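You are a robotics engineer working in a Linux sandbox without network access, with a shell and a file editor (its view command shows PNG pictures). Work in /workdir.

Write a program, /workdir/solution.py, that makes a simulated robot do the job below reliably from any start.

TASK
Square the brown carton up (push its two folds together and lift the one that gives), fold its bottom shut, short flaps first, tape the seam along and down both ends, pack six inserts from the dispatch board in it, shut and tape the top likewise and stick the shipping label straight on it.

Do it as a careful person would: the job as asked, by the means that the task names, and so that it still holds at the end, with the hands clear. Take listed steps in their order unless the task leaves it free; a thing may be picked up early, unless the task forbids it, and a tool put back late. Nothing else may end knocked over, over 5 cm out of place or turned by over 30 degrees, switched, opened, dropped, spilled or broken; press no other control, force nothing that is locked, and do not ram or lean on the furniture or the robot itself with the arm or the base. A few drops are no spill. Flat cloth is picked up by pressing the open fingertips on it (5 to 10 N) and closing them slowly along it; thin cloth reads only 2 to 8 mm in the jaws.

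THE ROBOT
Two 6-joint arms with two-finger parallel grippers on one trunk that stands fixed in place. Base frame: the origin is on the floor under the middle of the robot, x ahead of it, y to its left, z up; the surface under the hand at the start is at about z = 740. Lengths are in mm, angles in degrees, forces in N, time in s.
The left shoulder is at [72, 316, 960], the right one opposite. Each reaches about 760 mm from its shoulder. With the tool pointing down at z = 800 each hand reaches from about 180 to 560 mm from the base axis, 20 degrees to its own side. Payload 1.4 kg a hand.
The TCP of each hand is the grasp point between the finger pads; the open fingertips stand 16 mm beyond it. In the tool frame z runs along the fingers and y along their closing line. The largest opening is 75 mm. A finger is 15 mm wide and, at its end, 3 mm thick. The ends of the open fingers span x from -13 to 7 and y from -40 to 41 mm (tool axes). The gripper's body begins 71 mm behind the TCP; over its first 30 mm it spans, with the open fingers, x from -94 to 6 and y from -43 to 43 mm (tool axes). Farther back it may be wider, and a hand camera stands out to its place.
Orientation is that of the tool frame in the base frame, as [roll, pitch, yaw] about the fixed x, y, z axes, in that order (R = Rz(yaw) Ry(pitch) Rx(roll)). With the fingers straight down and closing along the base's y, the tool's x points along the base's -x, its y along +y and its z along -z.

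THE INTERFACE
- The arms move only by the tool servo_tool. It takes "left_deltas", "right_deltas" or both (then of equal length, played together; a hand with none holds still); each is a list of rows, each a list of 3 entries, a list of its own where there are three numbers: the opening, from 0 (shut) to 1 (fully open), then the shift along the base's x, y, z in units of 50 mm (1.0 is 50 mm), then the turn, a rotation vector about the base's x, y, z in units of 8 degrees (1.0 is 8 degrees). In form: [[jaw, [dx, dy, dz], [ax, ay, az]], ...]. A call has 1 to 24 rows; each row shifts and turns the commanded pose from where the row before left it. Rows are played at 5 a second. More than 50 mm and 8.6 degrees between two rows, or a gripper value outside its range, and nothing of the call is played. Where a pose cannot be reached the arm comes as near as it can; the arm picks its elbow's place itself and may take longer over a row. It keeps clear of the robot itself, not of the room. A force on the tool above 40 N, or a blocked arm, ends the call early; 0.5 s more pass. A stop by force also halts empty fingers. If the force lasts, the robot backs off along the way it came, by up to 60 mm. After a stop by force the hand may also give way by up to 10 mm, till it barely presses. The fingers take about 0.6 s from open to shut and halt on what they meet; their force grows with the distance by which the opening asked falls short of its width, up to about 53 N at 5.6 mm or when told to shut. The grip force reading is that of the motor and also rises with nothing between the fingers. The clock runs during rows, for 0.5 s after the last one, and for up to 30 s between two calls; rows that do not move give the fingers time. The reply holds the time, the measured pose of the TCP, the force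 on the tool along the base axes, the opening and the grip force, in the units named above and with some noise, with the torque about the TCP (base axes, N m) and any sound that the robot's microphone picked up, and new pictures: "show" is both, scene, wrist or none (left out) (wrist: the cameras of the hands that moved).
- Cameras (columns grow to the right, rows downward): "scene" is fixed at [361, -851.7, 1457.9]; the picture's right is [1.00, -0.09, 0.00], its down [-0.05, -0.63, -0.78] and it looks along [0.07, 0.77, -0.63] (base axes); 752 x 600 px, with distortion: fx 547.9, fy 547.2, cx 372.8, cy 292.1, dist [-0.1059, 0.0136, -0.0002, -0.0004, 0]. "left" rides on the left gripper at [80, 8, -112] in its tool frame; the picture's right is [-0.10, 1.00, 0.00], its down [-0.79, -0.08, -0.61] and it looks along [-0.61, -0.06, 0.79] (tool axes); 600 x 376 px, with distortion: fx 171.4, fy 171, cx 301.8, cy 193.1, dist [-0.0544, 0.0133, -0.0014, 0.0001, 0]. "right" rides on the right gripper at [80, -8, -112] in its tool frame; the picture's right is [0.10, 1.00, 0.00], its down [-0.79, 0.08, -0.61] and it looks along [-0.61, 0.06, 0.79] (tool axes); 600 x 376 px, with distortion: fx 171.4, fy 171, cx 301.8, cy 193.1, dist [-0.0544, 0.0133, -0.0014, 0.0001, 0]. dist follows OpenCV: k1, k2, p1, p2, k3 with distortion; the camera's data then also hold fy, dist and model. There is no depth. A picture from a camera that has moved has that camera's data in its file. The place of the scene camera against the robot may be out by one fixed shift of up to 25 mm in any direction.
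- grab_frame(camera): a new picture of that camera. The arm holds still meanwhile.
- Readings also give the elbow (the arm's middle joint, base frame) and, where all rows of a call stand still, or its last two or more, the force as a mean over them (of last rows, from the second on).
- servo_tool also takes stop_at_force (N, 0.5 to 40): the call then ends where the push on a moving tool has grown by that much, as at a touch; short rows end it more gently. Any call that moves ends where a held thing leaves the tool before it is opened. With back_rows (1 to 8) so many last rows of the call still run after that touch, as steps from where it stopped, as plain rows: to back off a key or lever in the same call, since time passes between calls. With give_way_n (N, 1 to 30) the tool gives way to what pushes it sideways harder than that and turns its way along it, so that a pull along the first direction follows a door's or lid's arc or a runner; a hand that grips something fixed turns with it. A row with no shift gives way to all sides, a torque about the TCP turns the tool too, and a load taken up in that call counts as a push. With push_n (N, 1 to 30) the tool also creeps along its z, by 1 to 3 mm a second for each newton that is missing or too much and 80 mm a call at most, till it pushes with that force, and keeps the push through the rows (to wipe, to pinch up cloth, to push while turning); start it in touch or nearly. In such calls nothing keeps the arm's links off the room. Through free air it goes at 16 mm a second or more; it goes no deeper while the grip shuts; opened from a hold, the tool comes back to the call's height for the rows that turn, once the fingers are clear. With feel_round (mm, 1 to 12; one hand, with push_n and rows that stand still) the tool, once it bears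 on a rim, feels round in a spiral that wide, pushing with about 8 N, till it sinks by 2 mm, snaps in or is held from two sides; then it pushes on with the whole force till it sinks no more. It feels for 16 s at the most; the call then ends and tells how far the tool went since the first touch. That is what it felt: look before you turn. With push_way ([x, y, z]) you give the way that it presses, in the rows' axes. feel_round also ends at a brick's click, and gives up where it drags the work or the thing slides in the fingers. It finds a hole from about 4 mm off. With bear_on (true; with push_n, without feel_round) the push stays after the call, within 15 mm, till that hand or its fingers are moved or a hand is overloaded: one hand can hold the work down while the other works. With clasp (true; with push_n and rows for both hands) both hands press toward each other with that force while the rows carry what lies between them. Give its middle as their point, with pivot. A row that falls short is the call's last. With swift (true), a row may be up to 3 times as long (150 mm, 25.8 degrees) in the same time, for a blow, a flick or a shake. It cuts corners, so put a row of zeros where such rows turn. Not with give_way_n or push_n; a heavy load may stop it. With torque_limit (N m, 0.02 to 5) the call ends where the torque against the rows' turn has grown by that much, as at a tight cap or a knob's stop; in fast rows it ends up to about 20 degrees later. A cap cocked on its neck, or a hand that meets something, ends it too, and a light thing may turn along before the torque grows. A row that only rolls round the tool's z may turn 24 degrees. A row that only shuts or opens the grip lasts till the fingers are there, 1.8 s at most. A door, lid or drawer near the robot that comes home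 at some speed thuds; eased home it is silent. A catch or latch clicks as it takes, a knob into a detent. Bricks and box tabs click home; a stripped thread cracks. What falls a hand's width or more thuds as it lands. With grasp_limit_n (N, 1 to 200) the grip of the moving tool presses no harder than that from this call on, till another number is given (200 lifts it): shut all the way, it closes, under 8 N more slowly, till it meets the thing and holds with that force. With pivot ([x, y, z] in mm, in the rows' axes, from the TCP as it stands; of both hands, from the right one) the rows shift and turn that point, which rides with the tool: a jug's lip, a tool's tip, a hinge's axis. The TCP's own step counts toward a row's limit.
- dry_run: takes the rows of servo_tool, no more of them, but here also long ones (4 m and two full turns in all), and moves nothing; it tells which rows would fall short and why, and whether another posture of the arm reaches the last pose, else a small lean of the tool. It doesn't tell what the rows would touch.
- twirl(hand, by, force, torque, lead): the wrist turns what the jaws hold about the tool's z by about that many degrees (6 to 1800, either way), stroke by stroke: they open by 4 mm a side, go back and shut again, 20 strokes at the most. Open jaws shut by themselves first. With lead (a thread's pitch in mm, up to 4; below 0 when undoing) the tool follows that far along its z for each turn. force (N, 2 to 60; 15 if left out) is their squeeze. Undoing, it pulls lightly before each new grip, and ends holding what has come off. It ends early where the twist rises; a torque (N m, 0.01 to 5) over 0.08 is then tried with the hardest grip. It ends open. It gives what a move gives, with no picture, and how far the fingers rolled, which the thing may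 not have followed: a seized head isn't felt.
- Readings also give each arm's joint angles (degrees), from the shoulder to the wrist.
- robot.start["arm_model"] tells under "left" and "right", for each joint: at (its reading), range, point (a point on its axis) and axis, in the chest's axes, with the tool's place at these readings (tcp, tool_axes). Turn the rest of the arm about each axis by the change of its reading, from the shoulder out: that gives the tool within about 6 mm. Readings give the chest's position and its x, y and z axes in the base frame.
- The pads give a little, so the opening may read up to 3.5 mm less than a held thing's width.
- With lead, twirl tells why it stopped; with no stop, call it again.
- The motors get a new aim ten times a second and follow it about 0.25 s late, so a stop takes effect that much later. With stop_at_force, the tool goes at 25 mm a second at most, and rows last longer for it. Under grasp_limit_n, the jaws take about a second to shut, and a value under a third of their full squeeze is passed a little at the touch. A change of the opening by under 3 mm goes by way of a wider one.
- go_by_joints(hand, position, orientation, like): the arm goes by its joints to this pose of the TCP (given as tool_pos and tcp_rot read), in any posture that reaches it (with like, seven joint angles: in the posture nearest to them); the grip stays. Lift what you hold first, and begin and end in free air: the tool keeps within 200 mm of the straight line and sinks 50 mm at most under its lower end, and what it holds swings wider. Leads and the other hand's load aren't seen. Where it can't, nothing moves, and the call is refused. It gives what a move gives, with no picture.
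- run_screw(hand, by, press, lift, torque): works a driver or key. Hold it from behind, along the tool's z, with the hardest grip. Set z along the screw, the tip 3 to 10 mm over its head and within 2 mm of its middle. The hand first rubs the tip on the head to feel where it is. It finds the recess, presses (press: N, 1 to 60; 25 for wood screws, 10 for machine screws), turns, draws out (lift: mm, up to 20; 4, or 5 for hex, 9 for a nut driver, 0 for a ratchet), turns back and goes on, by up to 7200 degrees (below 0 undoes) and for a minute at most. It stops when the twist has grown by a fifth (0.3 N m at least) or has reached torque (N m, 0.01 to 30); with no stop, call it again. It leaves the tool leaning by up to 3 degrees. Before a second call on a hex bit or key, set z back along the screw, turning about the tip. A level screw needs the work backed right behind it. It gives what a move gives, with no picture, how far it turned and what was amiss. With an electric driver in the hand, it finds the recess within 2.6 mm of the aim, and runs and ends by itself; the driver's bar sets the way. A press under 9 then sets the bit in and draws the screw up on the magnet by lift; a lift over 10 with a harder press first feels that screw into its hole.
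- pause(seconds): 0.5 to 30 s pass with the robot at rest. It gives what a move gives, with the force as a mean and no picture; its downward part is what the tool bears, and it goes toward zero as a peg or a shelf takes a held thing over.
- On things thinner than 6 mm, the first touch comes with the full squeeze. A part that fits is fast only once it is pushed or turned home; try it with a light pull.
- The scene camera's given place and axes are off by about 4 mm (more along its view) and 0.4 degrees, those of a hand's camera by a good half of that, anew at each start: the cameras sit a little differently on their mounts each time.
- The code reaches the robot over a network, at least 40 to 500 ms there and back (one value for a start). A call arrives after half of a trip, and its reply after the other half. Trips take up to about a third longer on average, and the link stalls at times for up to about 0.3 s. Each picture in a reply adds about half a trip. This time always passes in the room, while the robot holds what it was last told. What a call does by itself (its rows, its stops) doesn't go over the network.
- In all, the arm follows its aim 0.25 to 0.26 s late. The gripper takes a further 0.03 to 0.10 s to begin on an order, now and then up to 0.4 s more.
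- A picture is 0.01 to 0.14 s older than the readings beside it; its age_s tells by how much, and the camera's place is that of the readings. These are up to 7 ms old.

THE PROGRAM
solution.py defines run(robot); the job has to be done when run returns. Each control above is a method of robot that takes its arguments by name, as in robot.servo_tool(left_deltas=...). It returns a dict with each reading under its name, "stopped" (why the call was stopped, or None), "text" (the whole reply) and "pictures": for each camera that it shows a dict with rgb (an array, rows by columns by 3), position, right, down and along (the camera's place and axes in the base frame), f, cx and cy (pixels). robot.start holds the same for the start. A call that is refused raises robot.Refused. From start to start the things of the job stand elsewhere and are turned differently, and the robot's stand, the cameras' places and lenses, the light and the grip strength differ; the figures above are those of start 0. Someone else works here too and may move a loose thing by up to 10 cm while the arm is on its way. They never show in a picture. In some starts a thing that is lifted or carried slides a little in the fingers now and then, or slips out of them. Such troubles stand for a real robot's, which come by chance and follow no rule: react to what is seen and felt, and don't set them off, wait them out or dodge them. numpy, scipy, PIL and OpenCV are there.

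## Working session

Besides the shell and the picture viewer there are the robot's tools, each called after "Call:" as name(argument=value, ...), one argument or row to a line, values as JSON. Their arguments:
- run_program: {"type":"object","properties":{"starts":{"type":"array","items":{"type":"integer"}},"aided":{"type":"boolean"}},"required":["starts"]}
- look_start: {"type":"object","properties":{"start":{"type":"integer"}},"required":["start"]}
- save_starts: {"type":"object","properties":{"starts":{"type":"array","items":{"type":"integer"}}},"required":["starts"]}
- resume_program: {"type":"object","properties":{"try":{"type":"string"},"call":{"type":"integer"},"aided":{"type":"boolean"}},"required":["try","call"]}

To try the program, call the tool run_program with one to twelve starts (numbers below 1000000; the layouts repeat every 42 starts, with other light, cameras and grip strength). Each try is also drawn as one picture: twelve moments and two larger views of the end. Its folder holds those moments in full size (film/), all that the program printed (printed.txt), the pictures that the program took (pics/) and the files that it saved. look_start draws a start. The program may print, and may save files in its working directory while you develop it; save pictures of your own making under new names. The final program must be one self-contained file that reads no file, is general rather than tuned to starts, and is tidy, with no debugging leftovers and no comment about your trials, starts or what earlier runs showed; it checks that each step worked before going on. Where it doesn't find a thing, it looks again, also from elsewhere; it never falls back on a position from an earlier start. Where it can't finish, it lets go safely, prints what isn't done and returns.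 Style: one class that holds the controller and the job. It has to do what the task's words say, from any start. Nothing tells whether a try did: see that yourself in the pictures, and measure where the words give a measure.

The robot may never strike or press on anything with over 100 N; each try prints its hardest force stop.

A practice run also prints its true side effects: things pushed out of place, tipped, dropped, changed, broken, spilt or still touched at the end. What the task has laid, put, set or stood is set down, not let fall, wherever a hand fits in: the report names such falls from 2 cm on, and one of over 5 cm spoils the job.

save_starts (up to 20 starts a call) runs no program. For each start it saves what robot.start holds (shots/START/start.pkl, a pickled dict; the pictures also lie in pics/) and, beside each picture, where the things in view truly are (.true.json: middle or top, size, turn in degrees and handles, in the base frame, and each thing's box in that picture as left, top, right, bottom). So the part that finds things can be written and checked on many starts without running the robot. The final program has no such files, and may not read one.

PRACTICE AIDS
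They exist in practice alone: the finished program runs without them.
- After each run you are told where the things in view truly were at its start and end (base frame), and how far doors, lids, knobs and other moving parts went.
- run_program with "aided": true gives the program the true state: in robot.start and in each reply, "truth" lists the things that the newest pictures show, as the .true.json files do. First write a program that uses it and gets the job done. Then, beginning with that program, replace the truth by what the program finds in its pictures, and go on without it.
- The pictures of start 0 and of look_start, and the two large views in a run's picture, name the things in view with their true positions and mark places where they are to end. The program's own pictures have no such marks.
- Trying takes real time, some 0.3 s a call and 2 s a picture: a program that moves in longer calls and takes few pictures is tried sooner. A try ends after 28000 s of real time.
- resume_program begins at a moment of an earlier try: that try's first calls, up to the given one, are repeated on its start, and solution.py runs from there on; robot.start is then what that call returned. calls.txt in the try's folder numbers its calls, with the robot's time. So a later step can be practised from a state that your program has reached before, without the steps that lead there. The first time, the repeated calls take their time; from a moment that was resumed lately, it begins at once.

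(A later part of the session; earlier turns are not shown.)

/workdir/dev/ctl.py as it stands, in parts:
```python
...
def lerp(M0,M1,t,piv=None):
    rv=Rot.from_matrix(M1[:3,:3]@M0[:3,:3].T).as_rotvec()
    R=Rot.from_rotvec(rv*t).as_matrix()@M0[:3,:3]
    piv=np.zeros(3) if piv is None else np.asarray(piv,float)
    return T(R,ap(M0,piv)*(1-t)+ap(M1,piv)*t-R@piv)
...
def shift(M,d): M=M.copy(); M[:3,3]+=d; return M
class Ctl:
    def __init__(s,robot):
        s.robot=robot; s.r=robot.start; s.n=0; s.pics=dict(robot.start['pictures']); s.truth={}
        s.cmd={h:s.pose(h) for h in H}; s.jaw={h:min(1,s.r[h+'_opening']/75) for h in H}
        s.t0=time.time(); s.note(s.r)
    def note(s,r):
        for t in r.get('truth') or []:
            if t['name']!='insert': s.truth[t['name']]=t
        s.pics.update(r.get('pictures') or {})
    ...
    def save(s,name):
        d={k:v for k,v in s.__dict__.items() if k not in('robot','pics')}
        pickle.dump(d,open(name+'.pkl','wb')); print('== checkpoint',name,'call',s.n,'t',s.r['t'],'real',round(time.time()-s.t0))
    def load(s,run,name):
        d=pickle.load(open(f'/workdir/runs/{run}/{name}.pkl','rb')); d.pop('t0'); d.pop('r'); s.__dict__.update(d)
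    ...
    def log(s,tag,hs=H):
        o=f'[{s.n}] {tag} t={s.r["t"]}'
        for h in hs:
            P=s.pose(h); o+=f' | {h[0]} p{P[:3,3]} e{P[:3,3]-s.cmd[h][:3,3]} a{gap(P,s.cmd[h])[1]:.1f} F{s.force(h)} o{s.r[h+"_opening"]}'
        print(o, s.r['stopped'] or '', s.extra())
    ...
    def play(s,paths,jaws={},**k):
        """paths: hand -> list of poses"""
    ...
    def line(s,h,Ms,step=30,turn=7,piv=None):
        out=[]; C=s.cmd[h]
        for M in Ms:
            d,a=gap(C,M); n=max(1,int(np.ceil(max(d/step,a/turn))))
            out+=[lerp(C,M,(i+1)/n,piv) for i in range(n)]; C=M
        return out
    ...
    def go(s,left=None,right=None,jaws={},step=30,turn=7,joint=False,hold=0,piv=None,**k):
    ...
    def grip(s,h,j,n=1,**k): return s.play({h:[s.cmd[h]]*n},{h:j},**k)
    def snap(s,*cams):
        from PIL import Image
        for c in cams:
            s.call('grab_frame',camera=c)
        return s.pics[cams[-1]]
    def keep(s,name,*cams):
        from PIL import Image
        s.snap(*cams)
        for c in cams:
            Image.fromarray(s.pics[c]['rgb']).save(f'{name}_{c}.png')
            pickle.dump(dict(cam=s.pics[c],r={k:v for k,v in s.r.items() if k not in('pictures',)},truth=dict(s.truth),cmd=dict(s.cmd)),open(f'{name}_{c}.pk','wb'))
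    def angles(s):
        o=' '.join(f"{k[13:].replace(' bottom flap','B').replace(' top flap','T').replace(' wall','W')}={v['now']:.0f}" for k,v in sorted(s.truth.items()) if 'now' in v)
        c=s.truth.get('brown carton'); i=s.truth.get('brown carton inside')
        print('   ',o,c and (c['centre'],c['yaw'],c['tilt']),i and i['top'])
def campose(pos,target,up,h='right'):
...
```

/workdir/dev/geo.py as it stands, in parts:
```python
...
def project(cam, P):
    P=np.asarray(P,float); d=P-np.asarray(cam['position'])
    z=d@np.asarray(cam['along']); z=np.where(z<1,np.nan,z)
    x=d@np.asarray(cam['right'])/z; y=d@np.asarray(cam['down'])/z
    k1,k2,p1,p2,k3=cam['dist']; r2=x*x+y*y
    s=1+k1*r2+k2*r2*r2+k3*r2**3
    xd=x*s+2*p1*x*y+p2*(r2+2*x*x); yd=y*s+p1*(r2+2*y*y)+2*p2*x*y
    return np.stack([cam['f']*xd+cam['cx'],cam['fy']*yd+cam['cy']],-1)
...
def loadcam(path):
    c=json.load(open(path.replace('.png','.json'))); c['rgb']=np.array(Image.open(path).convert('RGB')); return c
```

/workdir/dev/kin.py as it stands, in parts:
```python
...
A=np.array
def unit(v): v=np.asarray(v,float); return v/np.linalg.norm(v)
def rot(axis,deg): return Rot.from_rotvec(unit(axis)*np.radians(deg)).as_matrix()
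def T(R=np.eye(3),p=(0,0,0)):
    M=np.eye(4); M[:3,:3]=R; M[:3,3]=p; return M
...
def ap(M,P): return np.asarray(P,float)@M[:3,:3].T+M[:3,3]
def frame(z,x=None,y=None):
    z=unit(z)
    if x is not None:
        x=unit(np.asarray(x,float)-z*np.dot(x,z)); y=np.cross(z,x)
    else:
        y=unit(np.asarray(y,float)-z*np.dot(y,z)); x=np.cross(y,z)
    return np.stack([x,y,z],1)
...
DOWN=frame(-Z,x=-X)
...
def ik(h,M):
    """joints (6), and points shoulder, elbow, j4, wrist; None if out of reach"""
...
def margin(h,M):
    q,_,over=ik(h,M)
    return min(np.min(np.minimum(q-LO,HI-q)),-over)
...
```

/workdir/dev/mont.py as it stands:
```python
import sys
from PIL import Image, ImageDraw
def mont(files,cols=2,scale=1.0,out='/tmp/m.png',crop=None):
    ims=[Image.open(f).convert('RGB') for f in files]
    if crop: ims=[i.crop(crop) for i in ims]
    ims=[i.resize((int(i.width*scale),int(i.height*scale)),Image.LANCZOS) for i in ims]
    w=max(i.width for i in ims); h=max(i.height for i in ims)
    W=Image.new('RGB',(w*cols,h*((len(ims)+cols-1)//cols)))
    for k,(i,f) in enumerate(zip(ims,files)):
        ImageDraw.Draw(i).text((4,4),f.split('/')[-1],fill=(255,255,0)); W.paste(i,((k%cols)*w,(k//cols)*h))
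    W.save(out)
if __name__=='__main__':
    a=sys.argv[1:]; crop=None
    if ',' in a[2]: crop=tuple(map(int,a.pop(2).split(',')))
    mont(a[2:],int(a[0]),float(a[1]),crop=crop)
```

```bash
cd /workdir/runs/006_start0; head -24 printed.txt; python3 ../../dev/mont.py 3 1.0 c_left.png c_right.png d45_left.png d90_left.png f_left.png b_right.png; cp /tmp/m.png /tmp/m2.png; python3 ../../dev/mont.py 3 1.4 150,50,580,450 c_scene.png d45_scene.png d90_scene.png f_scene.png
```

```text
[1] above t=3.5 | l p[412.2 179.7 844.9] e[-9.8  3.5  0.8] a1.4 F[-4.5 -0.7  0.7] o0.0 | r p[ 393.5 -278.1  883.1] e[4.5 0.1 6.3] a1.3 F[0.1 0.  0.9] o0.0  
[5] near t=7.5 | l p[427.5 178.5 778.3] e[5.5 2.3 9.2] a1.6 F[ 0.  -0.1  1.7] o0.0 | r p[ 393.7 -278.9  779.6] e[ 4.7 -0.7  7.8] a1.1 F[0.3 0.6 1.5] o0.0  
[6] down t=9.1 | l p[427.6 178.4 770.8] e[5.6 2.2 9.7] a1.6 F[0.6 0.2 1.4] o0.0 | r p[ 393.8 -279.4  772.5] e[ 4.8 -1.2  8.7] a1.1 F[0.5 0.4 1.9] o0.0  
[7] down t=10.6 | l p[426.8 178.9 761.9] e[4.8 2.7 8.8] a1.5 F[0.5 0.1 1.6] o0.0 | r p[ 393.8 -277.7  768.8] e[ 4.8  0.5 13. ] a0.9 F[-0.8  0.5  4.9] o0.0  
[8] down t=12.1 | l p[426.6 178.4 753.9] e[4.6 2.2 8.8] a1.4 F[-0.3  1.   3. ] o0.0 | r p[ 396.3 -273.2  762.8] e[ 7.3  5.  15. ] a1.9 F[-1.  1.  6.] o0.0  
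    backB=0 backW=178 frontB=0 leftB=0 leftT=0 leftW=2 rightB=-0 rightW=2 ([429.0, 29.0, 742.0], -92.0, 0) [384.0, 30.0, 828.0]
[12] up t=15.2 | l p[426.7 178.6 753.8] e[4.7 2.4 2.7] a1.4 F[0.4 0.9 2.2] o0.0 | r p[ 396.2 -273.2  763. ] e[7.2 5.  7.2] a1.9 F[0.2 1.1 4.8] o0.0  
[13] in t=16.8 | l p[425.7 175.4 754.3] e[3.7 5.2 3.2] a1.0 F[1.3 0.8 1. ] o0.0 | r p[ 395.8 -272.2  762.7] e[ 6.8 -1.   6.9] a1.5 F[ 0.8 -0.6  1.3] o0.0  
    backB=0 backW=178 frontB=0 leftB=0 leftT=0 leftW=2 rightB=-0 rightT=-0 rightW=2 ([429.0, 29.0, 742.0], -92.0, 0) [384.0, 30.0, 828.0]
[15] in t=18.7 | l p[425.9 169.7 754.2] e[3.9 5.5 3.1] a0.9 F[1.8 0.9 0.9] o0.0 | r p[ 394.  -265.4  762.1] e[ 5.  -1.2  6.3] a1.3 F[ 0.9 -0.5  1.3] o0.0  
    backB=0 backW=178 frontB=0 leftB=0 leftT=0 leftW=2 rightB=-0 rightT=-0 rightW=2 ([429.0, 29.0, 742.0], -92.0, 0) [384.0, 30.0, 828.0]
[17] in t=20.7 | l p[425.4 162.8 754.1] e[3.4 4.6 3. ] a0.9 F[1.6 0.9 0.6] o0.0 | r p[ 393.2 -260.7  761.8] e[ 4.2 -3.5  6. ] a0.9 F[ 0.1 -2.   1.7] o0.0  
    backB=0 backW=178 frontB=0 leftB=0 leftT=0 leftW=2 rightB=-0 rightT=-0 rightW=2 ([430.0, 32.0, 742.0], -92.0, 0) [385.0, 33.0, 828.0]
[19] in t=22.6 | l p[425.9 162.4 753.7] e[ 3.9 10.2  2.6] a0.9 F[0.7 2.8 0.6] o0.0 | r p[ 392.8 -259.9  761.2] e[ 3.8 -9.7  5.4] a1.1 F[ 0.  -2.8  1.5] o0.0  
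    backB=0 backW=178 frontB=0 leftB=0 leftT=0 leftW=2 rightB=-0 rightT=-0 rightW=2 ([430.0, 32.0, 742.0], -92.0, 0) [385.0, 33.0, 829.0]
== checkpoint pressed call 23 t 22.6 real 62
[24] arc8 t=26.2 | l p[426.1 162.3 753.4] e[ 4.1 10.1  2.3] a1.1 F[0.9 3.7 2. ] o0.0 | r p[ 382.5 -259.1  766.3] e[ -6.5 -10.5 -13.2] a2.2 F[ 1.1 -3.4 -3.1] o0.0  
    backB=0 backW=178 frontB=0 leftB=0 leftT=0 leftW=2 rightB=-0 rightT=-0 rightW=2 ([429.0, 31.0, 743.0], -94.0, 0) [384.0, 35.0, 829.0]
[27] arc16 t=29.0 | l p[426.2 162.3 753.4] e[ 4.2 10.1  2.3] a1.1 F[1.1 3.8 2.8] o0.0 | r p[ 379.9 -257.4  788.8] e[ -9.1 -13.8 -13.9] a2.9 F[-0.1 -3.1 -3. ] o0.0  
    backB=0 backW=178 frontB=0 leftB=0 leftT=0 leftW=2 rightB=-0 rightT=-0 rightW=2 ([428.0, 31.0, 749.0], -94.0, 4) [384.0, 40.0, 836.0]
[30] arc30 t=32.4 | l p[426.2 162.3 753.4] e[ 4.2 10.1  2.3] a1.2 F[1.1 3.8 2.3] o0.0 | r p[ 380.  -250.8  827.5] e[ -9.  -23.3 -13.3] a4.7 F[-0.1 -5.9 -2. ] o0.0  
    backB=0 backW=178 frontB=0 leftB=0 leftT=0 leftW=2 rightB=-0 rightT=-0 rightW=2 ([428.0, 32.0, 760.0], -95.0, 9) [384.0, 49.0, 846.0]
[33] arc45 t=35.8 | l p[426.2 162.4 753.3] e[ 4.2 10.2  2.2] a1.2 F[1.1 3.9 2.5] o0.0 | r p[ 377.7 -240.1  865.6] e[-11.3 -39.7 -10.5] a8.1 F[-0.6 -9.3 -0.9] o0.0  
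    backB=0 backW=176 frontB=0 leftB=0 leftT=0 leftW=4 rightB=-0 rightT=-0 rightW=4 ([427.0, 34.0, 769.0], -95.0, 13) [384.0, 58.0, 854.0]
```

View /tmp/m2.png

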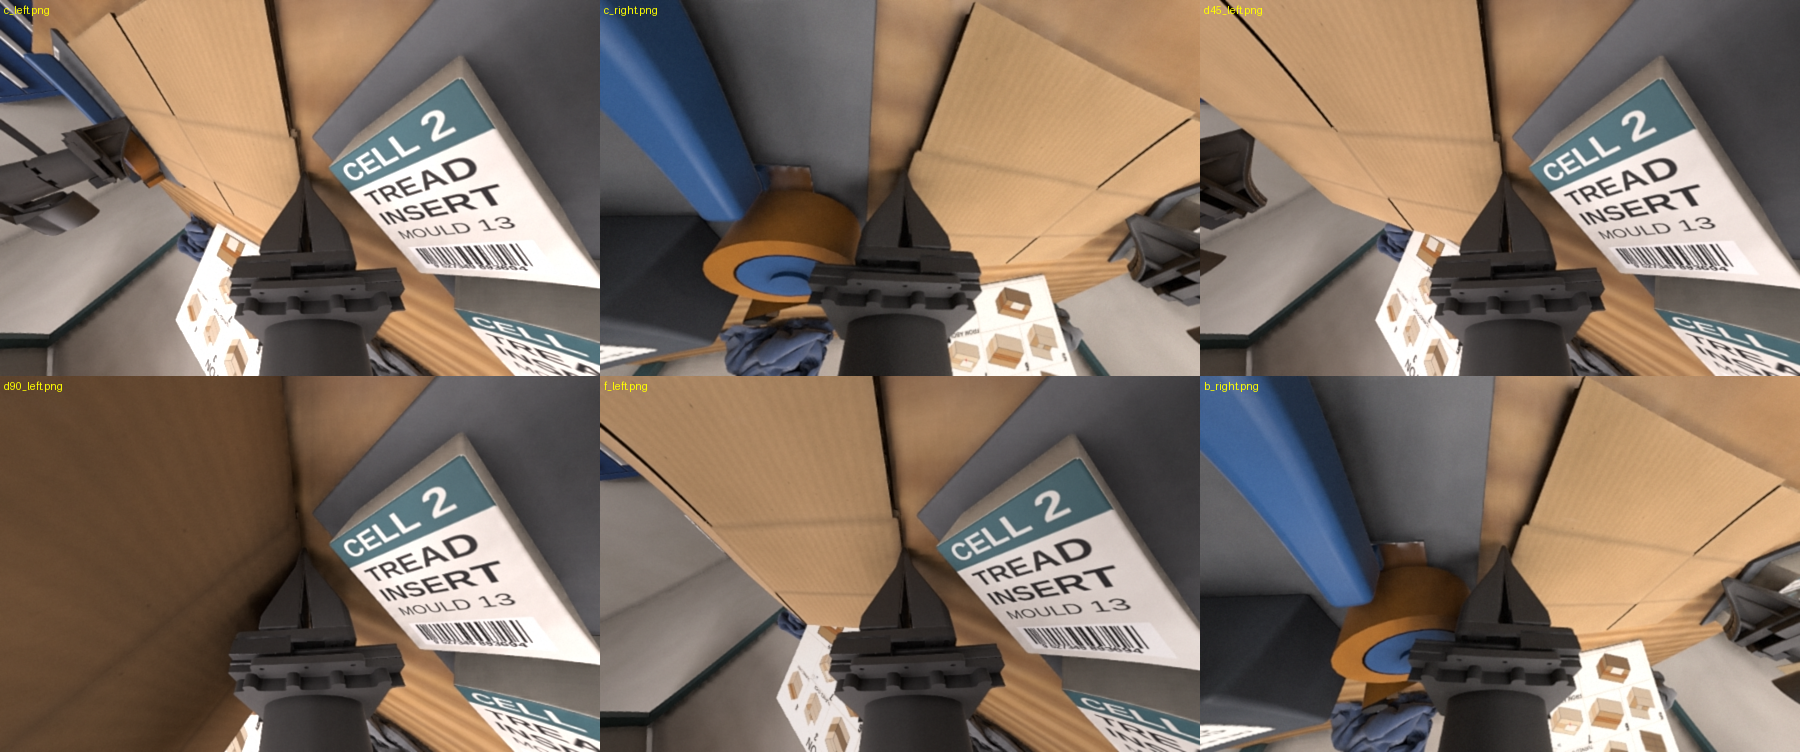

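View /tmp/m.png

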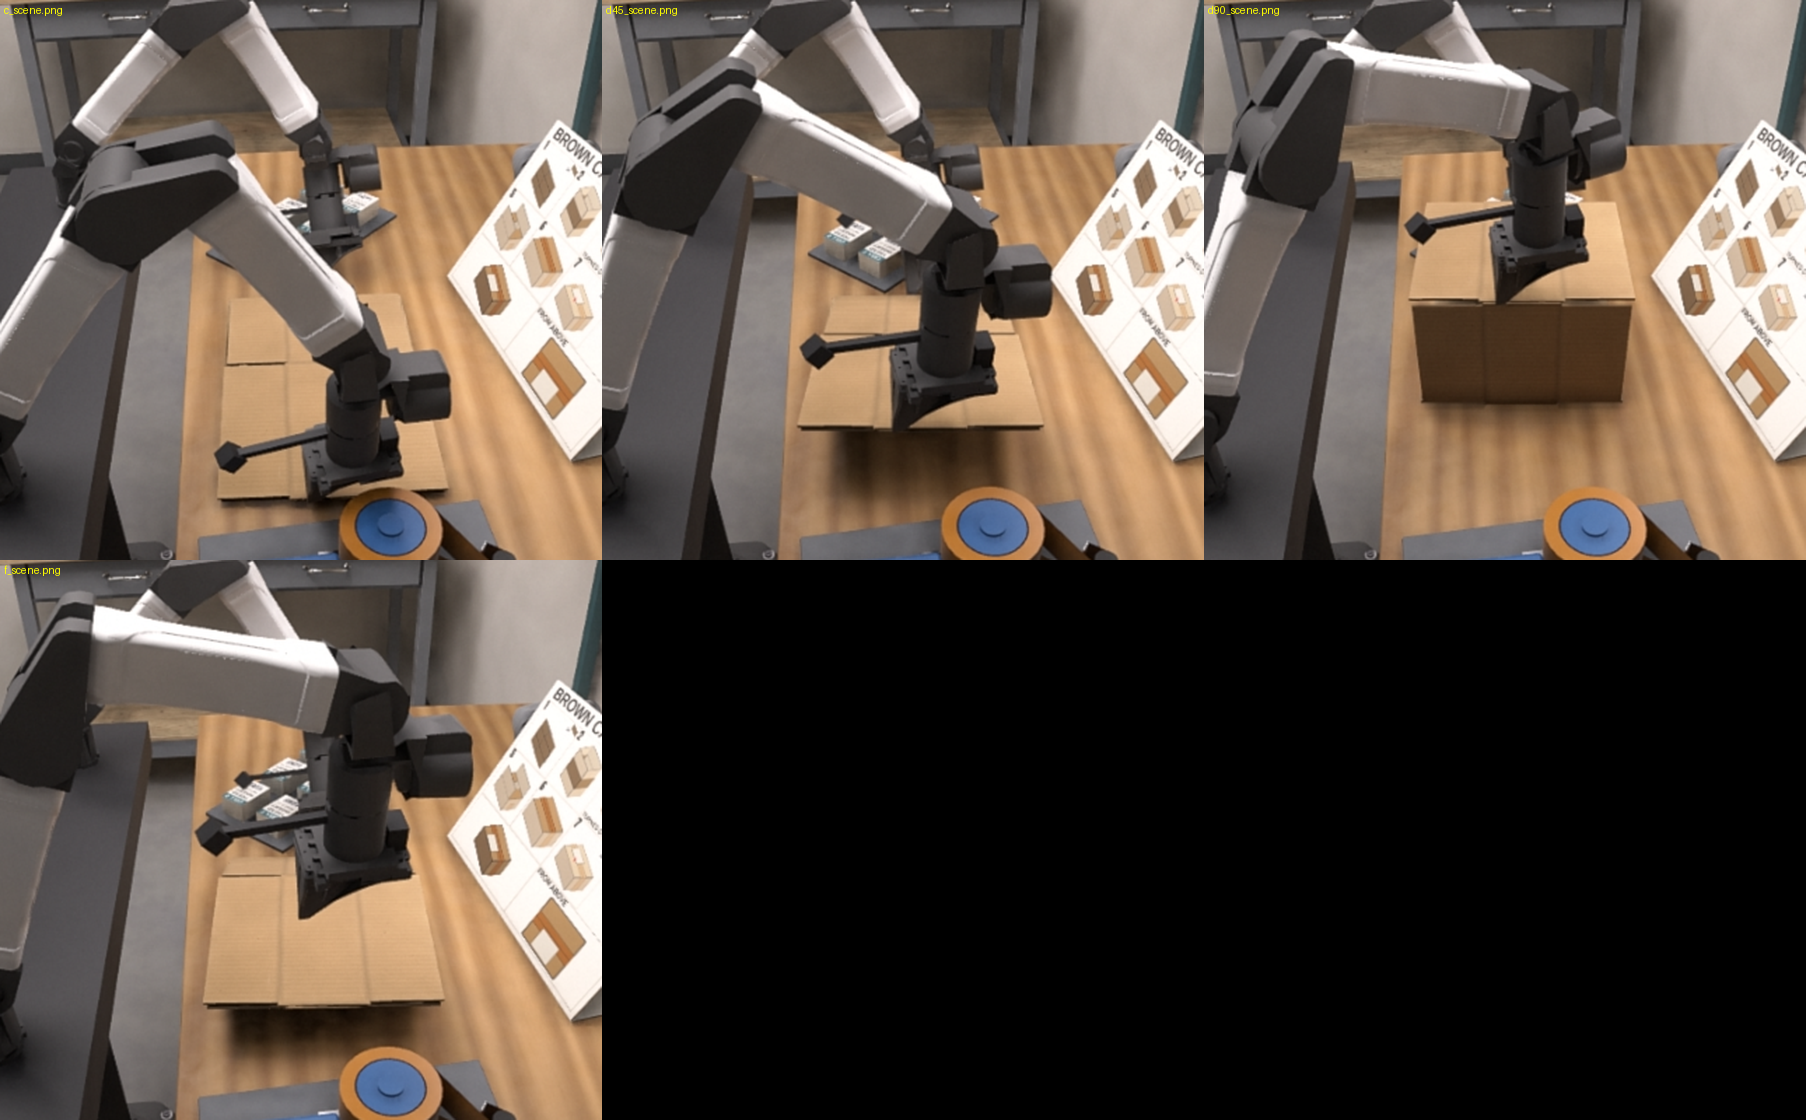

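```bash
cd /workdir; cat > solution.py <<'EOF'
import sys; sys.path.insert(0,'/workdir/dev')
from ctl import *
TIP=A([-3,0,16.])
def tip(R,p,t=TIP): return T(R,A(p,float)-R@t)
def run(robot):
    c=Ctl(robot); c.load('006_start0','up')
    # slide right
    c.go(shift(c.cmd['left'],[0,-120,2]),shift(c.cmd['right'],[0,-120,0]),step=10,hold=1); c.log('slid'); c.snap('scene'); c.angles()
    # nest
    p=ap(c.cmd['right'],TIP)+[20,0,-12]; Rr=rot(X,35)@DOWN
    n=8; M0=c.cmd['right']; M1=tip(Rr,p,A([-3,-25,16.]))
    pl=ap(c.cmd['left'],TIP); ML=tip(rot(X,-55)@DOWN,pl+[0,0,2])
    c.play({'right':[lerp(M0,M1,(i+1)/n,TIP) for i in range(n)],'left':[lerp(c.cmd['left'],ML,(i+1)/n,TIP) for i in range(n)]},{'right':np.linspace(0,0.66,n)}); c.log('nest'); c.keep('a','scene','left','right'); c.angles()
    P0=c.cmd['right'].copy()
    def at(a,dz=0):
        t=np.radians(a); return shift(P0,[0,-170*np.cos(t),170*np.sin(t)-170+dz])
    for a in [100,110,118]:
        c.go(right=at(a,-8),step=8,hold=1); c.log(f'arc{a}'); c.snap('scene'); c.angles()
    c.save('nest')
    c.go(right=at(118,-25),step=8,hold=1); c.log(f'press'); c.snap('scene'); c.angles()
    c.go(left=shift(c.cmd['left'],[0,130,110]),step=20,hold=1); c.go(left=shift(c.cmd['left'],[-60,120,50]),step=30); c.log('left away'); c.keep('b','scene','left'); c.angles()
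    for top in [130,145,160]:
        c.go(right=[at(a,-20) for a in range(118,top+1,3)],step=10,hold=1); c.log(f'arc{top}'); c.keep(f'c{top}','scene','left'); c.angles()
        c.go(right=[at(a,-10) for a in range(top,100,-6)]+[at(95,0),at(85,5),at(75,20),at(65,40)],step=20,hold=1); c.log('released'); c.keep(f'r{top}','scene','left'); c.angles()
        c.save(f'rel{top}')
        if top<160: c.go(right=[at(a,-20) for a in range(75,118,6)],step=15)
EOF
```

```text
(no output)
```

Call:
resume_program(
  try="006_start0",
  call=44,
  aided=true,
)

```text
start 0: the program ran to its end; ended at 104 s after 38 calls; force stops 0; side effects: none; picture: runs/007_start0/film.png
truly, at the start (base frame, mm): brown carton middle [429.0, 29.0, 742.0], turned -92.0 degrees; insert middle [388.0, 241.0, 765.0], turned 134.0 degrees; brown carton inside top [384.0, 30.0, 828.0], turned -92.0 degrees; insert middle [330.0, 299.0, 765.0], turned 136.0 degrees; insert middle [474.0, 443.0, 765.0], turned 133.0 degrees; insert middle [460.0, 313.0, 765.0], turned 135.0 degrees; insert middle [402.0, 371.0, 765.0], turned 137.0 degrees; insert middle [532.0, 386.0, 765.0], turned 136.0 degrees; shipping label middle [485.0, -489.0, 823.0], turned -86.0 degrees; brown carton front bottom flap middle [335.0, 32.0, 742.0], turned to 0.0 degrees (shut 90.0, open 0.0); brown carton left bottom flap middle [340.0, 67.0, 749.0], turned to 0.0 degrees (shut 90.0, open 0.0); brown carton back bottom flap middle [330.0, -138.0, 752.0], turned to 0.0 degrees (shut 90.0, open 0.0); brown carton right bottom flap middle [333.0, -173.0, 745.0], turned to -0.0 degrees (shut 90.0, open 0.0); brown carton left wall middle [430.0, 64.0, 749.0], turned to 2.0 degrees (shut 90.0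, open 0.0); brown carton back wall middle [424.0, -141.0, 752.0], turned to 178.0 degrees (shut 90.0, open 0.0); brown carton right wall middle [423.0, -176.0, 745.0], turned to 2.0 degrees (shut 90.0, open 0.0)
truly, at the end (base frame, mm): insert middle [388.0, 241.0, 765.0], turned 134.0 degrees; brown carton inside top [391.0, -28.0, 828.0], turned -92.0 degrees; insert middle [330.0, 299.0, 765.0], turned 136.0 degrees; insert middle [474.0, 443.0, 765.0], turned 133.0 degrees; insert middle [460.0, 313.0, 765.0], turned 135.0 degrees; insert middle [402.0, 371.0, 765.0], turned 137.0 degrees; insert middle [532.0, 386.0, 765.0], turned 136.0 degrees; shipping label middle [485.0, -489.0, 823.0], turned -86.0 degrees; brown carton right wall middle [432.0, -145.0, 829.0], turned to 94.0 degrees (shut 90.0, open 0.0); brown carton right bottom flap middle [342.0, -142.0, 828.0], turned to -0.0 degrees (shut 90.0, open 0.0); dispatch board middle [434.0, 345.0, 744.0], turned 135.0 degrees; brown carton right top flap middle [522.0, -148.0, 828.0], turned to -0.0 degrees (shut 90.0, open 0.0); brown carton left bottom flap middle [350.0, 101.0, 828.0], turned to 0.0 degrees (shut 90.0, open 0.0); blue tape gun middle [433.0, -357.0, 777.0], turned 3.0 degrees; brown carton left wall middle [440.0, 98.0, 828.0], turned to 94.0 degrees (shut 90.0, open 0.0); brown carton back wall middle [436.0, -18.0, 915.0], turned to 86.0 degrees (shut 90.0, open 0.0)
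truly, parts that move: brown carton front bottom flap turns from 90 (shut) to 0 (open) degrees: 0 at the start, 0 to 0.1 on the way, 0.1 at the end; brown carton left bottom flap turns from 90 (shut) to 0 (open) degrees: 0 at the start, 0 to 0 on the way, 0 at the end; brown carton back bottom flap turns from 90 (shut) to 0 (open) degrees: 0 at the start, 0 to 0 on the way, 0 at the end; brown carton right bottom flap turns from 90 (shut) to 0 (open) degrees: -0 at the start, -0 to -0 on the way, -0 at the end; brown carton left wall turns from 90 (shut) to 0 (open) degrees: 2 at the start, 2 to 135 on the way, 94 at the end; brown carton back wall turns from 90 (shut) to 0 (open) degrees: 178 at the start, 45 to 178 on the way, 86 at the end; brown carton right wall turns from 90 (shut) to 0 (open) degrees: 2 at the start, 2 to 135 on the way, 94 at the end; brown carton left top flap turns from 90 (shut) to 0 (open) degrees: 0 at the start, 0 to 0 on the way, 0 at the end
B=-0 rightT=-0 rightW=132 ([425.0, -104.0, 750.0], -96.0, 4) [380.0, -106.0, 837.0]
[60] left away t=67.3 | l p[363.3 281.9 902.6] e[ 1.3 -4.2 -8.6] a2.5 F[-0.1  0.3 -1.6] o0.0 | r p[ 411.7 -112.4  891.7] e[ 2.7 -5.5 11.2] a1.6 F[-0.4 -1.4  2.7] o49.5  
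    backB=0 backT=0 backW=52 frontB=0 frontT=1 leftB=0 leftT=0 leftW=128 rightB=-0 rightT=-0 rightW=128 ([428.0, -99.0, 742.0], -95.0, 0) [383.0, -95.0, 828.0]
[63] arc130 t=70.3 | l p[360.  282.3 904.5] e[-2.  -3.8 -6.7] a2.3 F[-0.7  0.7 -1.9] o0.0 | r p[411.6 -81.4 880.6] e[ 2.6 -4.  14.9] a1.4 F[-1.  -2.4  2.7] o49.5  
    backB=0 backT=0 backW=45 frontB=0 frontT=1 leftB=0 leftT=0 leftW=128 rightB=-0 rightT=-0 rightW=135 ([427.0, -81.0, 742.0], -96.0, 0) [382.0, -77.0, 828.0]
[66] released t=74.9 | l p[360.4 282.5 904.9] e[-1.6 -3.6 -6.3] a2.1 F[-0.2 -0.8 -2.6] o0.0 | r p[ 407.8 -256.8  948.2] e[-1.2  1.7 -1.3] a0.8 F[-4.   1.3 -2.1] o49.5  
    backB=0 backT=0 backW=92 frontB=0 frontT=1 leftB=0 leftT=0 leftW=128 rightB=-0 rightT=-0 rightW=88 ([428.0, -82.0, 742.0], -95.0, 0) [383.0, -78.0, 828.0]
== checkpoint rel130 call 68 t 74.9 real 66
[70] arc145 t=83.3 | l p[360.7 282.9 905.4] e[-1.3 -3.2 -5.8] a1.9 F[ 0.3  0.3 -2. ] o0.0 | r p[419.2 -47.5 870. ] e[10.2 -0.1 37. ] a4.5 F[-2.2 -5.5 11.6] o49.2  
    backB=0 backT=0 backW=45 frontB=0 frontT=1 leftB=0 leftT=0 leftW=128 rightB=-0 rightT=-0 rightW=135 ([433.0, -37.0, 742.0], -95.0, 0) [389.0, -33.0, 828.0]
[73] released t=88.5 | l p[360.9 283.  906. ] e[-1.1 -3.1 -5.2] a1.8 F[ 0.3 -0.4 -1.5] o0.0 | r p[ 408.9 -253.7  948.6] e[-0.1  4.8 -0.9] a1.2 F[-2.9  1.8 -2.3] o49.5  
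    backB=0 backT=0 backW=88 frontB=0 frontT=1 leftB=0 leftT=0 leftW=128 rightB=-0 rightT=-0 rightW=92 ([430.0, -52.0, 742.0], -94.0, 0) [386.0, -49.0, 828.0]
== checkpoint rel145 call 75 t 88.5 real 92
[77] arc160 t=97.9 | l p[361.2 283.3 906.5] e[-0.8 -2.8 -4.7] a1.7 F[ 1.   0.6 -1.8] o0.0 | r p[425.6 -17.1 864.3] e[16.6  9.9 70.7] a9.4 F[-4.4 -7.9 20.2] o48.6  
    backB=0 backT=0 backW=45 frontB=0 frontT=1 leftB=0 leftT=0 leftW=135 rightB=-0 rightT=-0 rightW=135 ([442.0, 1.0, 742.0], -95.0, 0) [397.0, 5.0, 828.0]
[80] released t=103.5 | l p[361.4 283.4 906.8] e[-0.6 -2.7 -4.4] a1.6 F[ 0.8  0.1 -1.7] o0.0 | r p[ 408.  -254.   948.4] e[-1.   4.5 -1.1] a0.7 F[-3.1  1.4 -1.2] o49.5  
    backB=0 backT=0 backW=45 frontB=0 frontT=1 leftB=0 leftT=0 leftW=94 rightB=-0 rightT=-0 rightW=94 ([436.0, -30.0, 742.0], -92.0, 0) [391.0, -28.0, 828.0]
== checkpoint rel160 call 82 t 103.5 real 120
```

```bash
cd /workdir/dev; cat > /tmp/g.py <<'EOF'
import sys; sys.path.insert(0,'/workdir/dev')
from geo import *
from kin import *
def view(cam,M,z,x0,x1,y0,y1,res):
    xs=np.arange(x0,x1,res); ys=np.arange(y1,y0,-res); Xg,Yg=np.meshgrid(xs,ys)
    P=ap(M,np.stack([Xg,Yg,np.full_like(Xg,z)],-1))
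    uv=np.nan_to_num(project(cam,P),nan=-10).astype(np.float32)
    im=cv2.remap(cam['rgb'],uv[...,0],uv[...,1],cv2.INTER_CUBIC)
    for x in range(int(x0),int(x1),20):
        cv2.line(im,(int((x-x0)/res),0),(int((x-x0)/res),im.shape[0]),(0,255,0) if x else (255,0,0),1); cv2.putText(im,str(x),(int((x-x0)/res),12),0,0.4,(255,255,0),1)
    for y in range(int(y0),int(y1),20):
        cv2.line(im,(0,int((y1-y)/res)),(im.shape[1],int((y1-y)/res)),(0,255,0) if y else (255,0,0),1); cv2.putText(im,str(y),(0,int((y1-y)/res)),0,0.4,(255,255,0),1)
    return im
out=[]
for s,c,yaw in [(0,(433,-353),6),(42,(433,-353),6),(13,(479,-237),3)]:
    cam=loadcam(f'../shots/{s}/pics/000_scene.png')
    M=T(rot(Z,yaw),[*c,777])
    out.append(np.hstack([view(cam,M,z,-180,180,-100,100,0.4) for z in (26,-26)]))
Image.fromarray(np.vstack(out)).save('/tmp/m.png')
EOF
python3 /tmp/g.py
```

```text
(no output)
```

View /tmp/m.png

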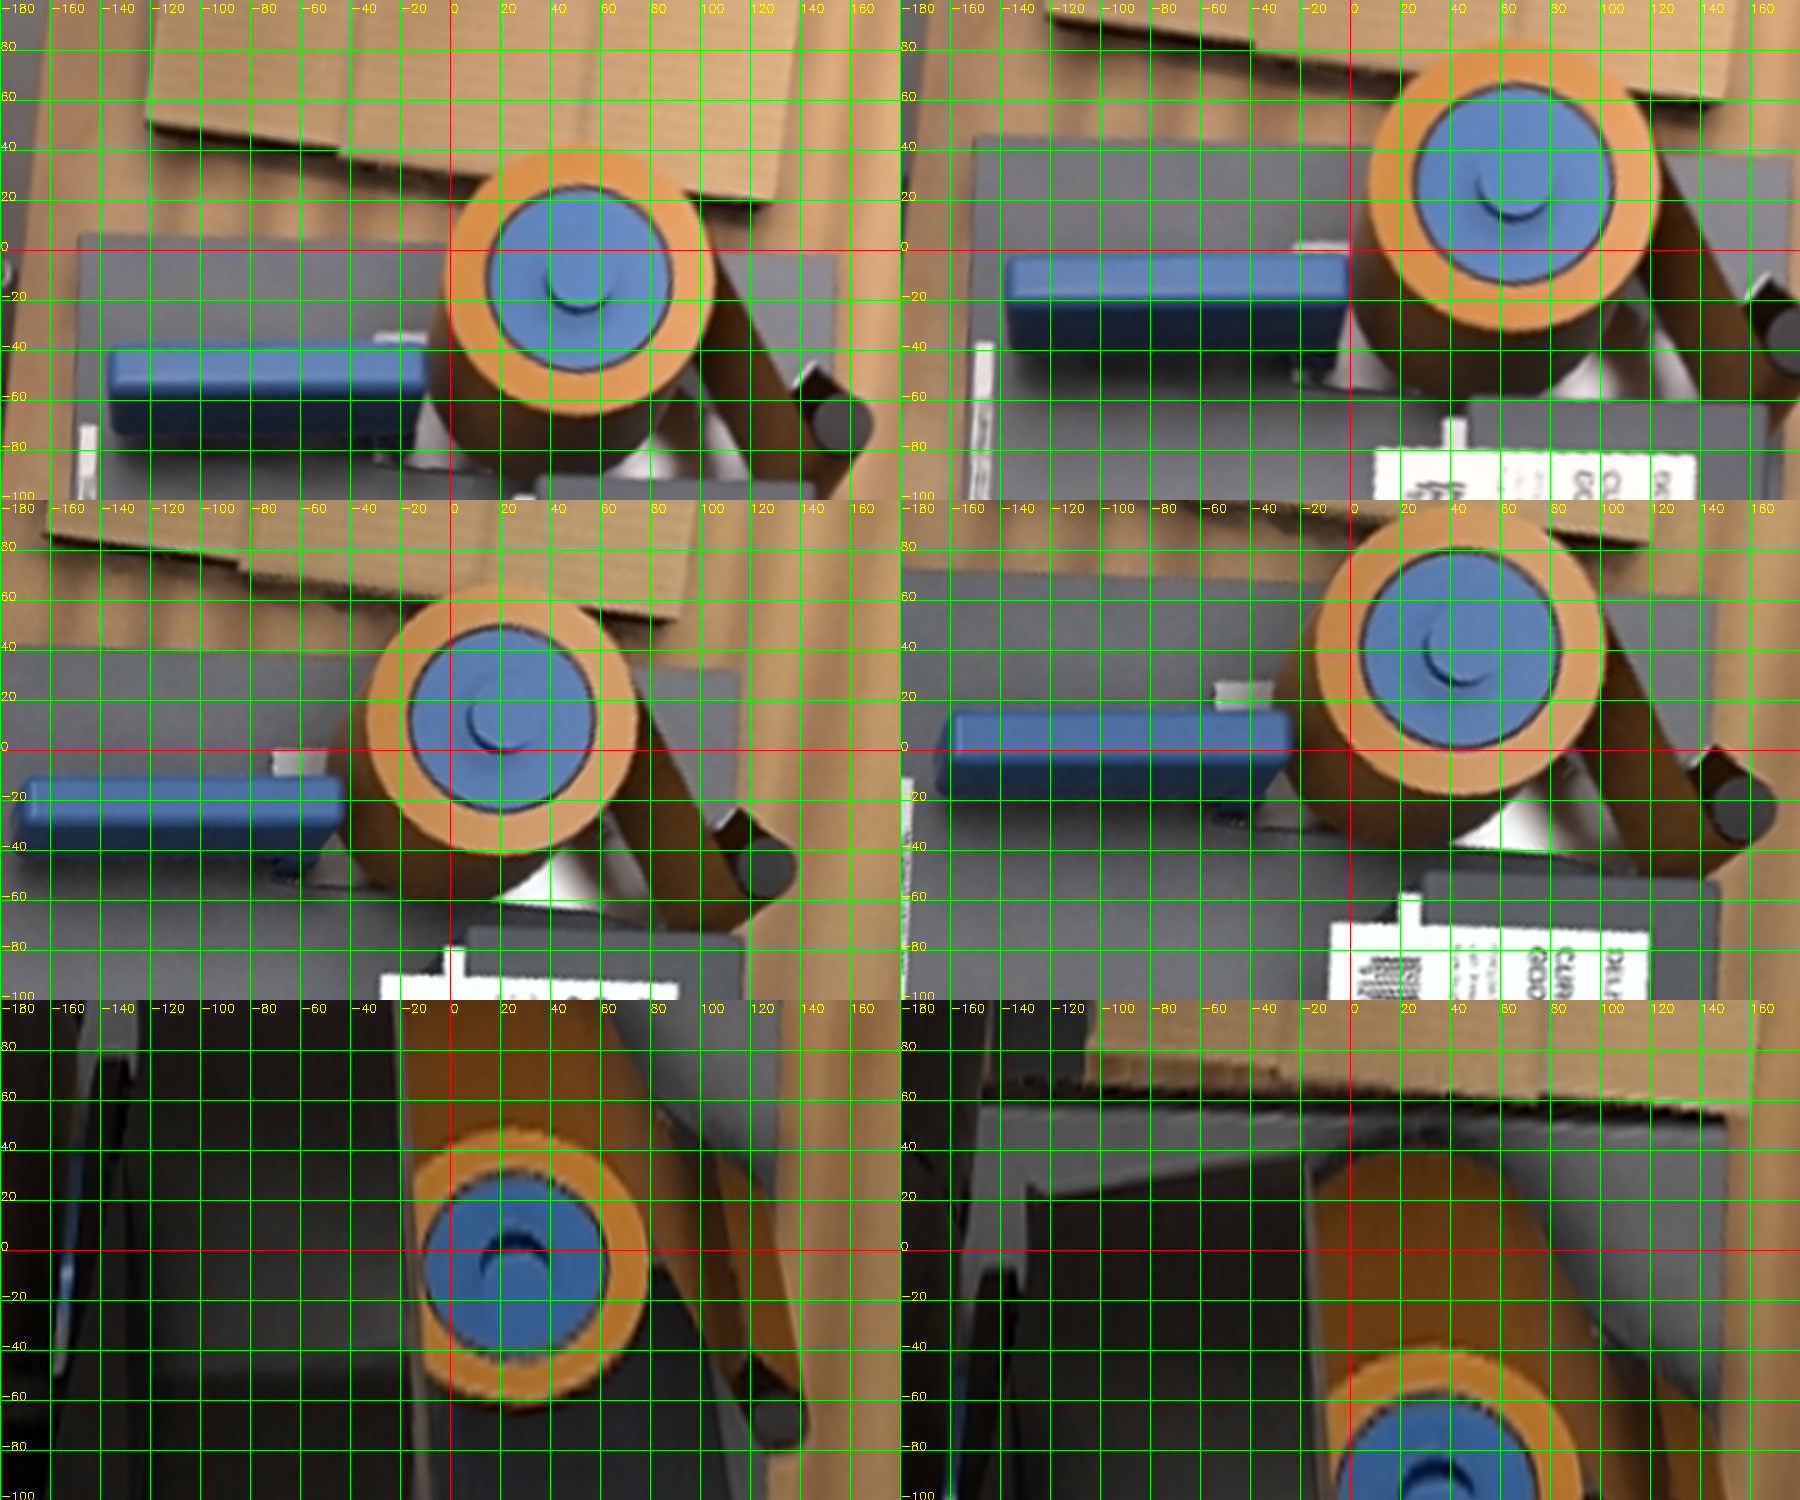

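```bash
cd /workdir/dev; python3 - <<'EOF'
s=open('ctl.py').read()
s=s.replace("class Ctl:","""import builtins
_f=None
def print(*a):
    global _f
    if _f is None: _f=open('log.txt','a') if '/runs/' in os.getcwd() else __import__('sys').stdout
    builtins.print(*a,file=_f,flush=True)
TIP=A([-3,0,16.])
def tip(R,p,t=TIP): return T(R,A(p,float)-R@t)
class Ctl:""")
s=s.replace("""        for t in r.get('truth') or []:
""","""        if r.get('truth'): s.fresh={t['name'] for t in r['truth']}
        for t in r.get('truth') or []:
""").replace("if 'now' in v)","if 'now' in v and k in s.fresh)")
s=s.replace("c and (c['centre'],c['yaw'],c['tilt']),i and i['top'])","c and 'brown carton' in s.fresh and (c['centre'],c['yaw'],c['tilt']),i and i['top'], [(k,{a:b for a,b in v.items() if a not in('name','size')}) for k,v in s.truth.items() if k in s.fresh and ('tape' in k)])")
open('ctl.py','w').write(s)
EOF
cd /workdir; cat > solution.py <<'EOF'
import sys; sys.path.insert(0,'/workdir/dev')
from ctl import *
ROLLER=A([141,-50,0.])
def grasp(tg,x=-58): return T(rot(Y,-(90-tg))@DOWN,[x,-18.5,-4])
GR=grasp(55)
def gun(p,d,th):
    d=unit(d); t=np.radians(th); gx=-np.cos(t)*d-np.sin(t)*Z
    R=frame(np.cross(Z,d),x=gx); return T(R,A(p,float)-R@ROLLER)
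def run(robot):
    c=Ctl(robot)
    G0=T(rot(Z,6),[433,-353,777]); P=G0@GR
    c.go(tip(rot(Z,-20)@rot(X,-25)@DOWN,[420,110,830]),shift(P,[-30,0,110]),joint=True,jaws=dict(left=0,right=0.8))
    c.go(right=shift(P,[-15,0,45]),hold=1); c.log('pre'); c.keep('a','right')
    c.go(right=shift(P,[0,0,-5]),step=10,hold=2); c.log('at'); c.keep('b','right','scene')
    c.grip('right',0,3); c.log('shut'); c.keep('c','right'); c.angles()
    c.go(right=shift(P,[0,0,140]),step=15,hold=1); c.log('lift'); c.keep('d','right','scene'); c.angles()
    c.save('lifted')
    c.go(tip(rot(Z,-20)@rot(X,-25)@DOWN,[420,110,725]),gun([500,-190,850],-X,45)@GR,joint=True,hold=1); c.log('over'); c.keep('e','right','scene','left'); c.angles()
    c.save('over')
    for z in [790,775,765,755,745]:
        c.go(right=gun([500,-190,z],-X,45)@GR,step=8,hold=2); c.log(f'z{z}'); c.snap('right'); c.angles()
    c.keep('f','right','scene','left')
    for x in [470,440,400]:
        c.go(right=gun([x,-190,745],-X,45)@GR,step=6,hold=2); c.log(f'x{x}'); c.keep(f'g{x}','right','scene','left'); c.angles()
    c.save('rolled')
    c.go(right=gun([380,-190,820],-X,45)@GR,step=8,hold=2); c.log(f'up'); c.keep(f'h','right','scene','left'); c.angles()
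EOF
python3 -c "
from solution import *
for th in [20,45,70,90,110]:
  for x in [500,400]:
    M=gun([x,-190,766],-X,th)@GR; print(th,M[:3,3],ik('right',M)[0],margin('right',M))
"
```

```text
20 [ 323.8 -186.   863.7] [-12.8  36.9 163.6 -80.7  23.3  78.9] 7.250085078179993
20 [ 223.8 -186.   863.7] [-23.7  39.4 182.1 -81.5  14.8  57.6] -7.06579392063739
45 [ 381.6 -186.   929. ] [ -9.6  11.5 139.7  -4.1  28.9  75.9] 26.908267723185176
45 [ 281.6 -186.   929. ] [-14.8  -8.4 158.6   5.5  26.4  66.1] 16.40145661131112
70 [ 461.5 -186.   963.8] [ -7.1  27.3 100.4  42.5  33.2  77.8] 31.165687551061836
70 [ 361.5 -186.   963.8] [ -9.6   8.7 125.5  39.7  32.8  73.3] 30.82198262929635
90 [ 531.5 -186.   965. ] [-5.7 53.7 54.3 80.1 35.4 80.1] 7.863193442241936
90 [ 431.5 -186.   965. ] [-7.3 30.1 94.8 65.3 35.7 77.5] 22.709254456376755
110 [ 597.7 -186.   942.2] [ -4.9  79.7  13.8 112.7  36.9  82.4] -65.86739712122574
110 [ 497.7 -186.   942.2] [-5.9 58.3 53.4 95.7 37.4 80.8] -7.691526835777779
```

Call:
run_program(
  starts=[0],
  aided=true,
)

```text
start 0: the program ran to its end; ended at 49 s after 44 calls; force stops 0; side effects: pk carton left is still touched; pk gun is still touched; picture: runs/008_start0/film.png
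truly, at the start (base frame, mm): brown carton middle [429.0, 29.0, 742.0], turned -92.0 degrees; insert middle [388.0, 241.0, 765.0], turned 134.0 degrees; brown carton inside top [384.0, 30.0, 828.0], turned -92.0 degrees; insert middle [330.0, 299.0, 765.0], turned 136.0 degrees; insert middle [474.0, 443.0, 765.0], turned 133.0 degrees; insert middle [460.0, 313.0, 765.0], turned 135.0 degrees; insert middle [402.0, 371.0, 765.0], turned 137.0 degrees; insert middle [532.0, 386.0, 765.0], turned 136.0 degrees; shipping label middle [485.0, -489.0, 823.0], turned -86.0 degrees; brown carton front bottom flap middle [335.0, 32.0, 742.0], turned to 0.0 degrees (shut 90.0, open 0.0); brown carton left bottom flap middle [340.0, 67.0, 749.0], turned to 0.0 degrees (shut 90.0, open 0.0); brown carton back bottom flap middle [330.0, -138.0, 752.0], turned to 0.0 degrees (shut 90.0, open 0.0); brown carton right bottom flap middle [333.0, -173.0, 745.0], turned to -0.0 degrees (shut 90.0, open 0.0); brown carton left wall middle [430.0, 64.0, 749.0], turned to 2.0 degrees (shut 90.0, open 0.0); brown carton back wall middle [424.0, -141.0, 752.0], turned to 178.0 degrees (shut 90.0, open 0.0); brown carton right wall middle [423.0, -176.0, 745.0], turned to 2.0 degrees (shut 90.0, open 0.0)
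truly, at the end (base frame, mm): brown carton middle [429.0, 28.0, 742.0], turned -92.0 degrees; insert middle [388.0, 241.0, 765.0], turned 134.0 degrees; brown carton inside top [384.0, 29.0, 828.0], turned -92.0 degrees; insert middle [330.0, 299.0, 765.0], turned 136.0 degrees; insert middle [474.0, 443.0, 765.0], turned 133.0 degrees; insert middle [460.0, 313.0, 765.0], turned 135.0 degrees; insert middle [402.0, 371.0, 765.0], turned 137.0 degrees; insert middle [532.0, 386.0, 765.0], turned 136.0 degrees; shipping label middle [485.0, -489.0, 823.0], turned -86.0 degrees; brown carton left wall middle [430.0, 63.0, 749.0], turned to 2.0 degrees (shut 90.0, open 0.0); blue tape gun middle [302.0, -183.0, 938.0], turned 3.0 degrees; brown carton left bottom flap middle [340.0, 66.0, 748.0], turned to 0.0 degrees (shut 90.0, open 0.0); brown carton front bottom flap middle [335.0, 31.0, 742.0], turned to 0.1 degrees (shut 90.0, open 0.0); brown carton left top flap middle [520.0, 61.0, 749.0], turned to 0.0 degrees (shut 90.0, open 0.0); brown carton front top flap middle [523.0, 26.0, 742.0], turned to 0.0 degrees (shut 90.0, open 0.0); dispatch board middle [434.0, 345.0, 744.0], turned 135.0 degrees
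truly, parts that move: brown carton front bottom flap turns from 90 (shut) to 0 (open) degrees: 0 at the start, 0 to 0.1 on the way, 0.1 at the end; brown carton left bottom flap turns from 90 (shut) to 0 (open) degrees: 0 at the start, 0 to 0 on the way, 0 at the end; brown carton back bottom flap turns from 90 (shut) to 0 (open) degrees: 0 at the start, 0 to 0 on the way, 0 at the end; brown carton right bottom flap turns from 90 (shut) to 0 (open) degrees: -0 at the start, -0 to -0 on the way, -0 at the end; brown carton left wall turns from 90 (shut) to 0 (open) degrees: 2 at the start, 2 to 2 on the way, 2 at the end; brown carton back wall turns from 90 (shut) to 0 (open) degrees: 178 at the start, 178 to 178 on the way, 178 at the end; brown carton right wall turns from 90 (shut) to 0 (open) degrees: 2 at the start, 2 to 2 on the way, 2 at the end; brown carton left top flap turns from 90 (shut) to 0 (open) degrees: 0 at the start, 0 to 0 on the way, 0 at the end
```

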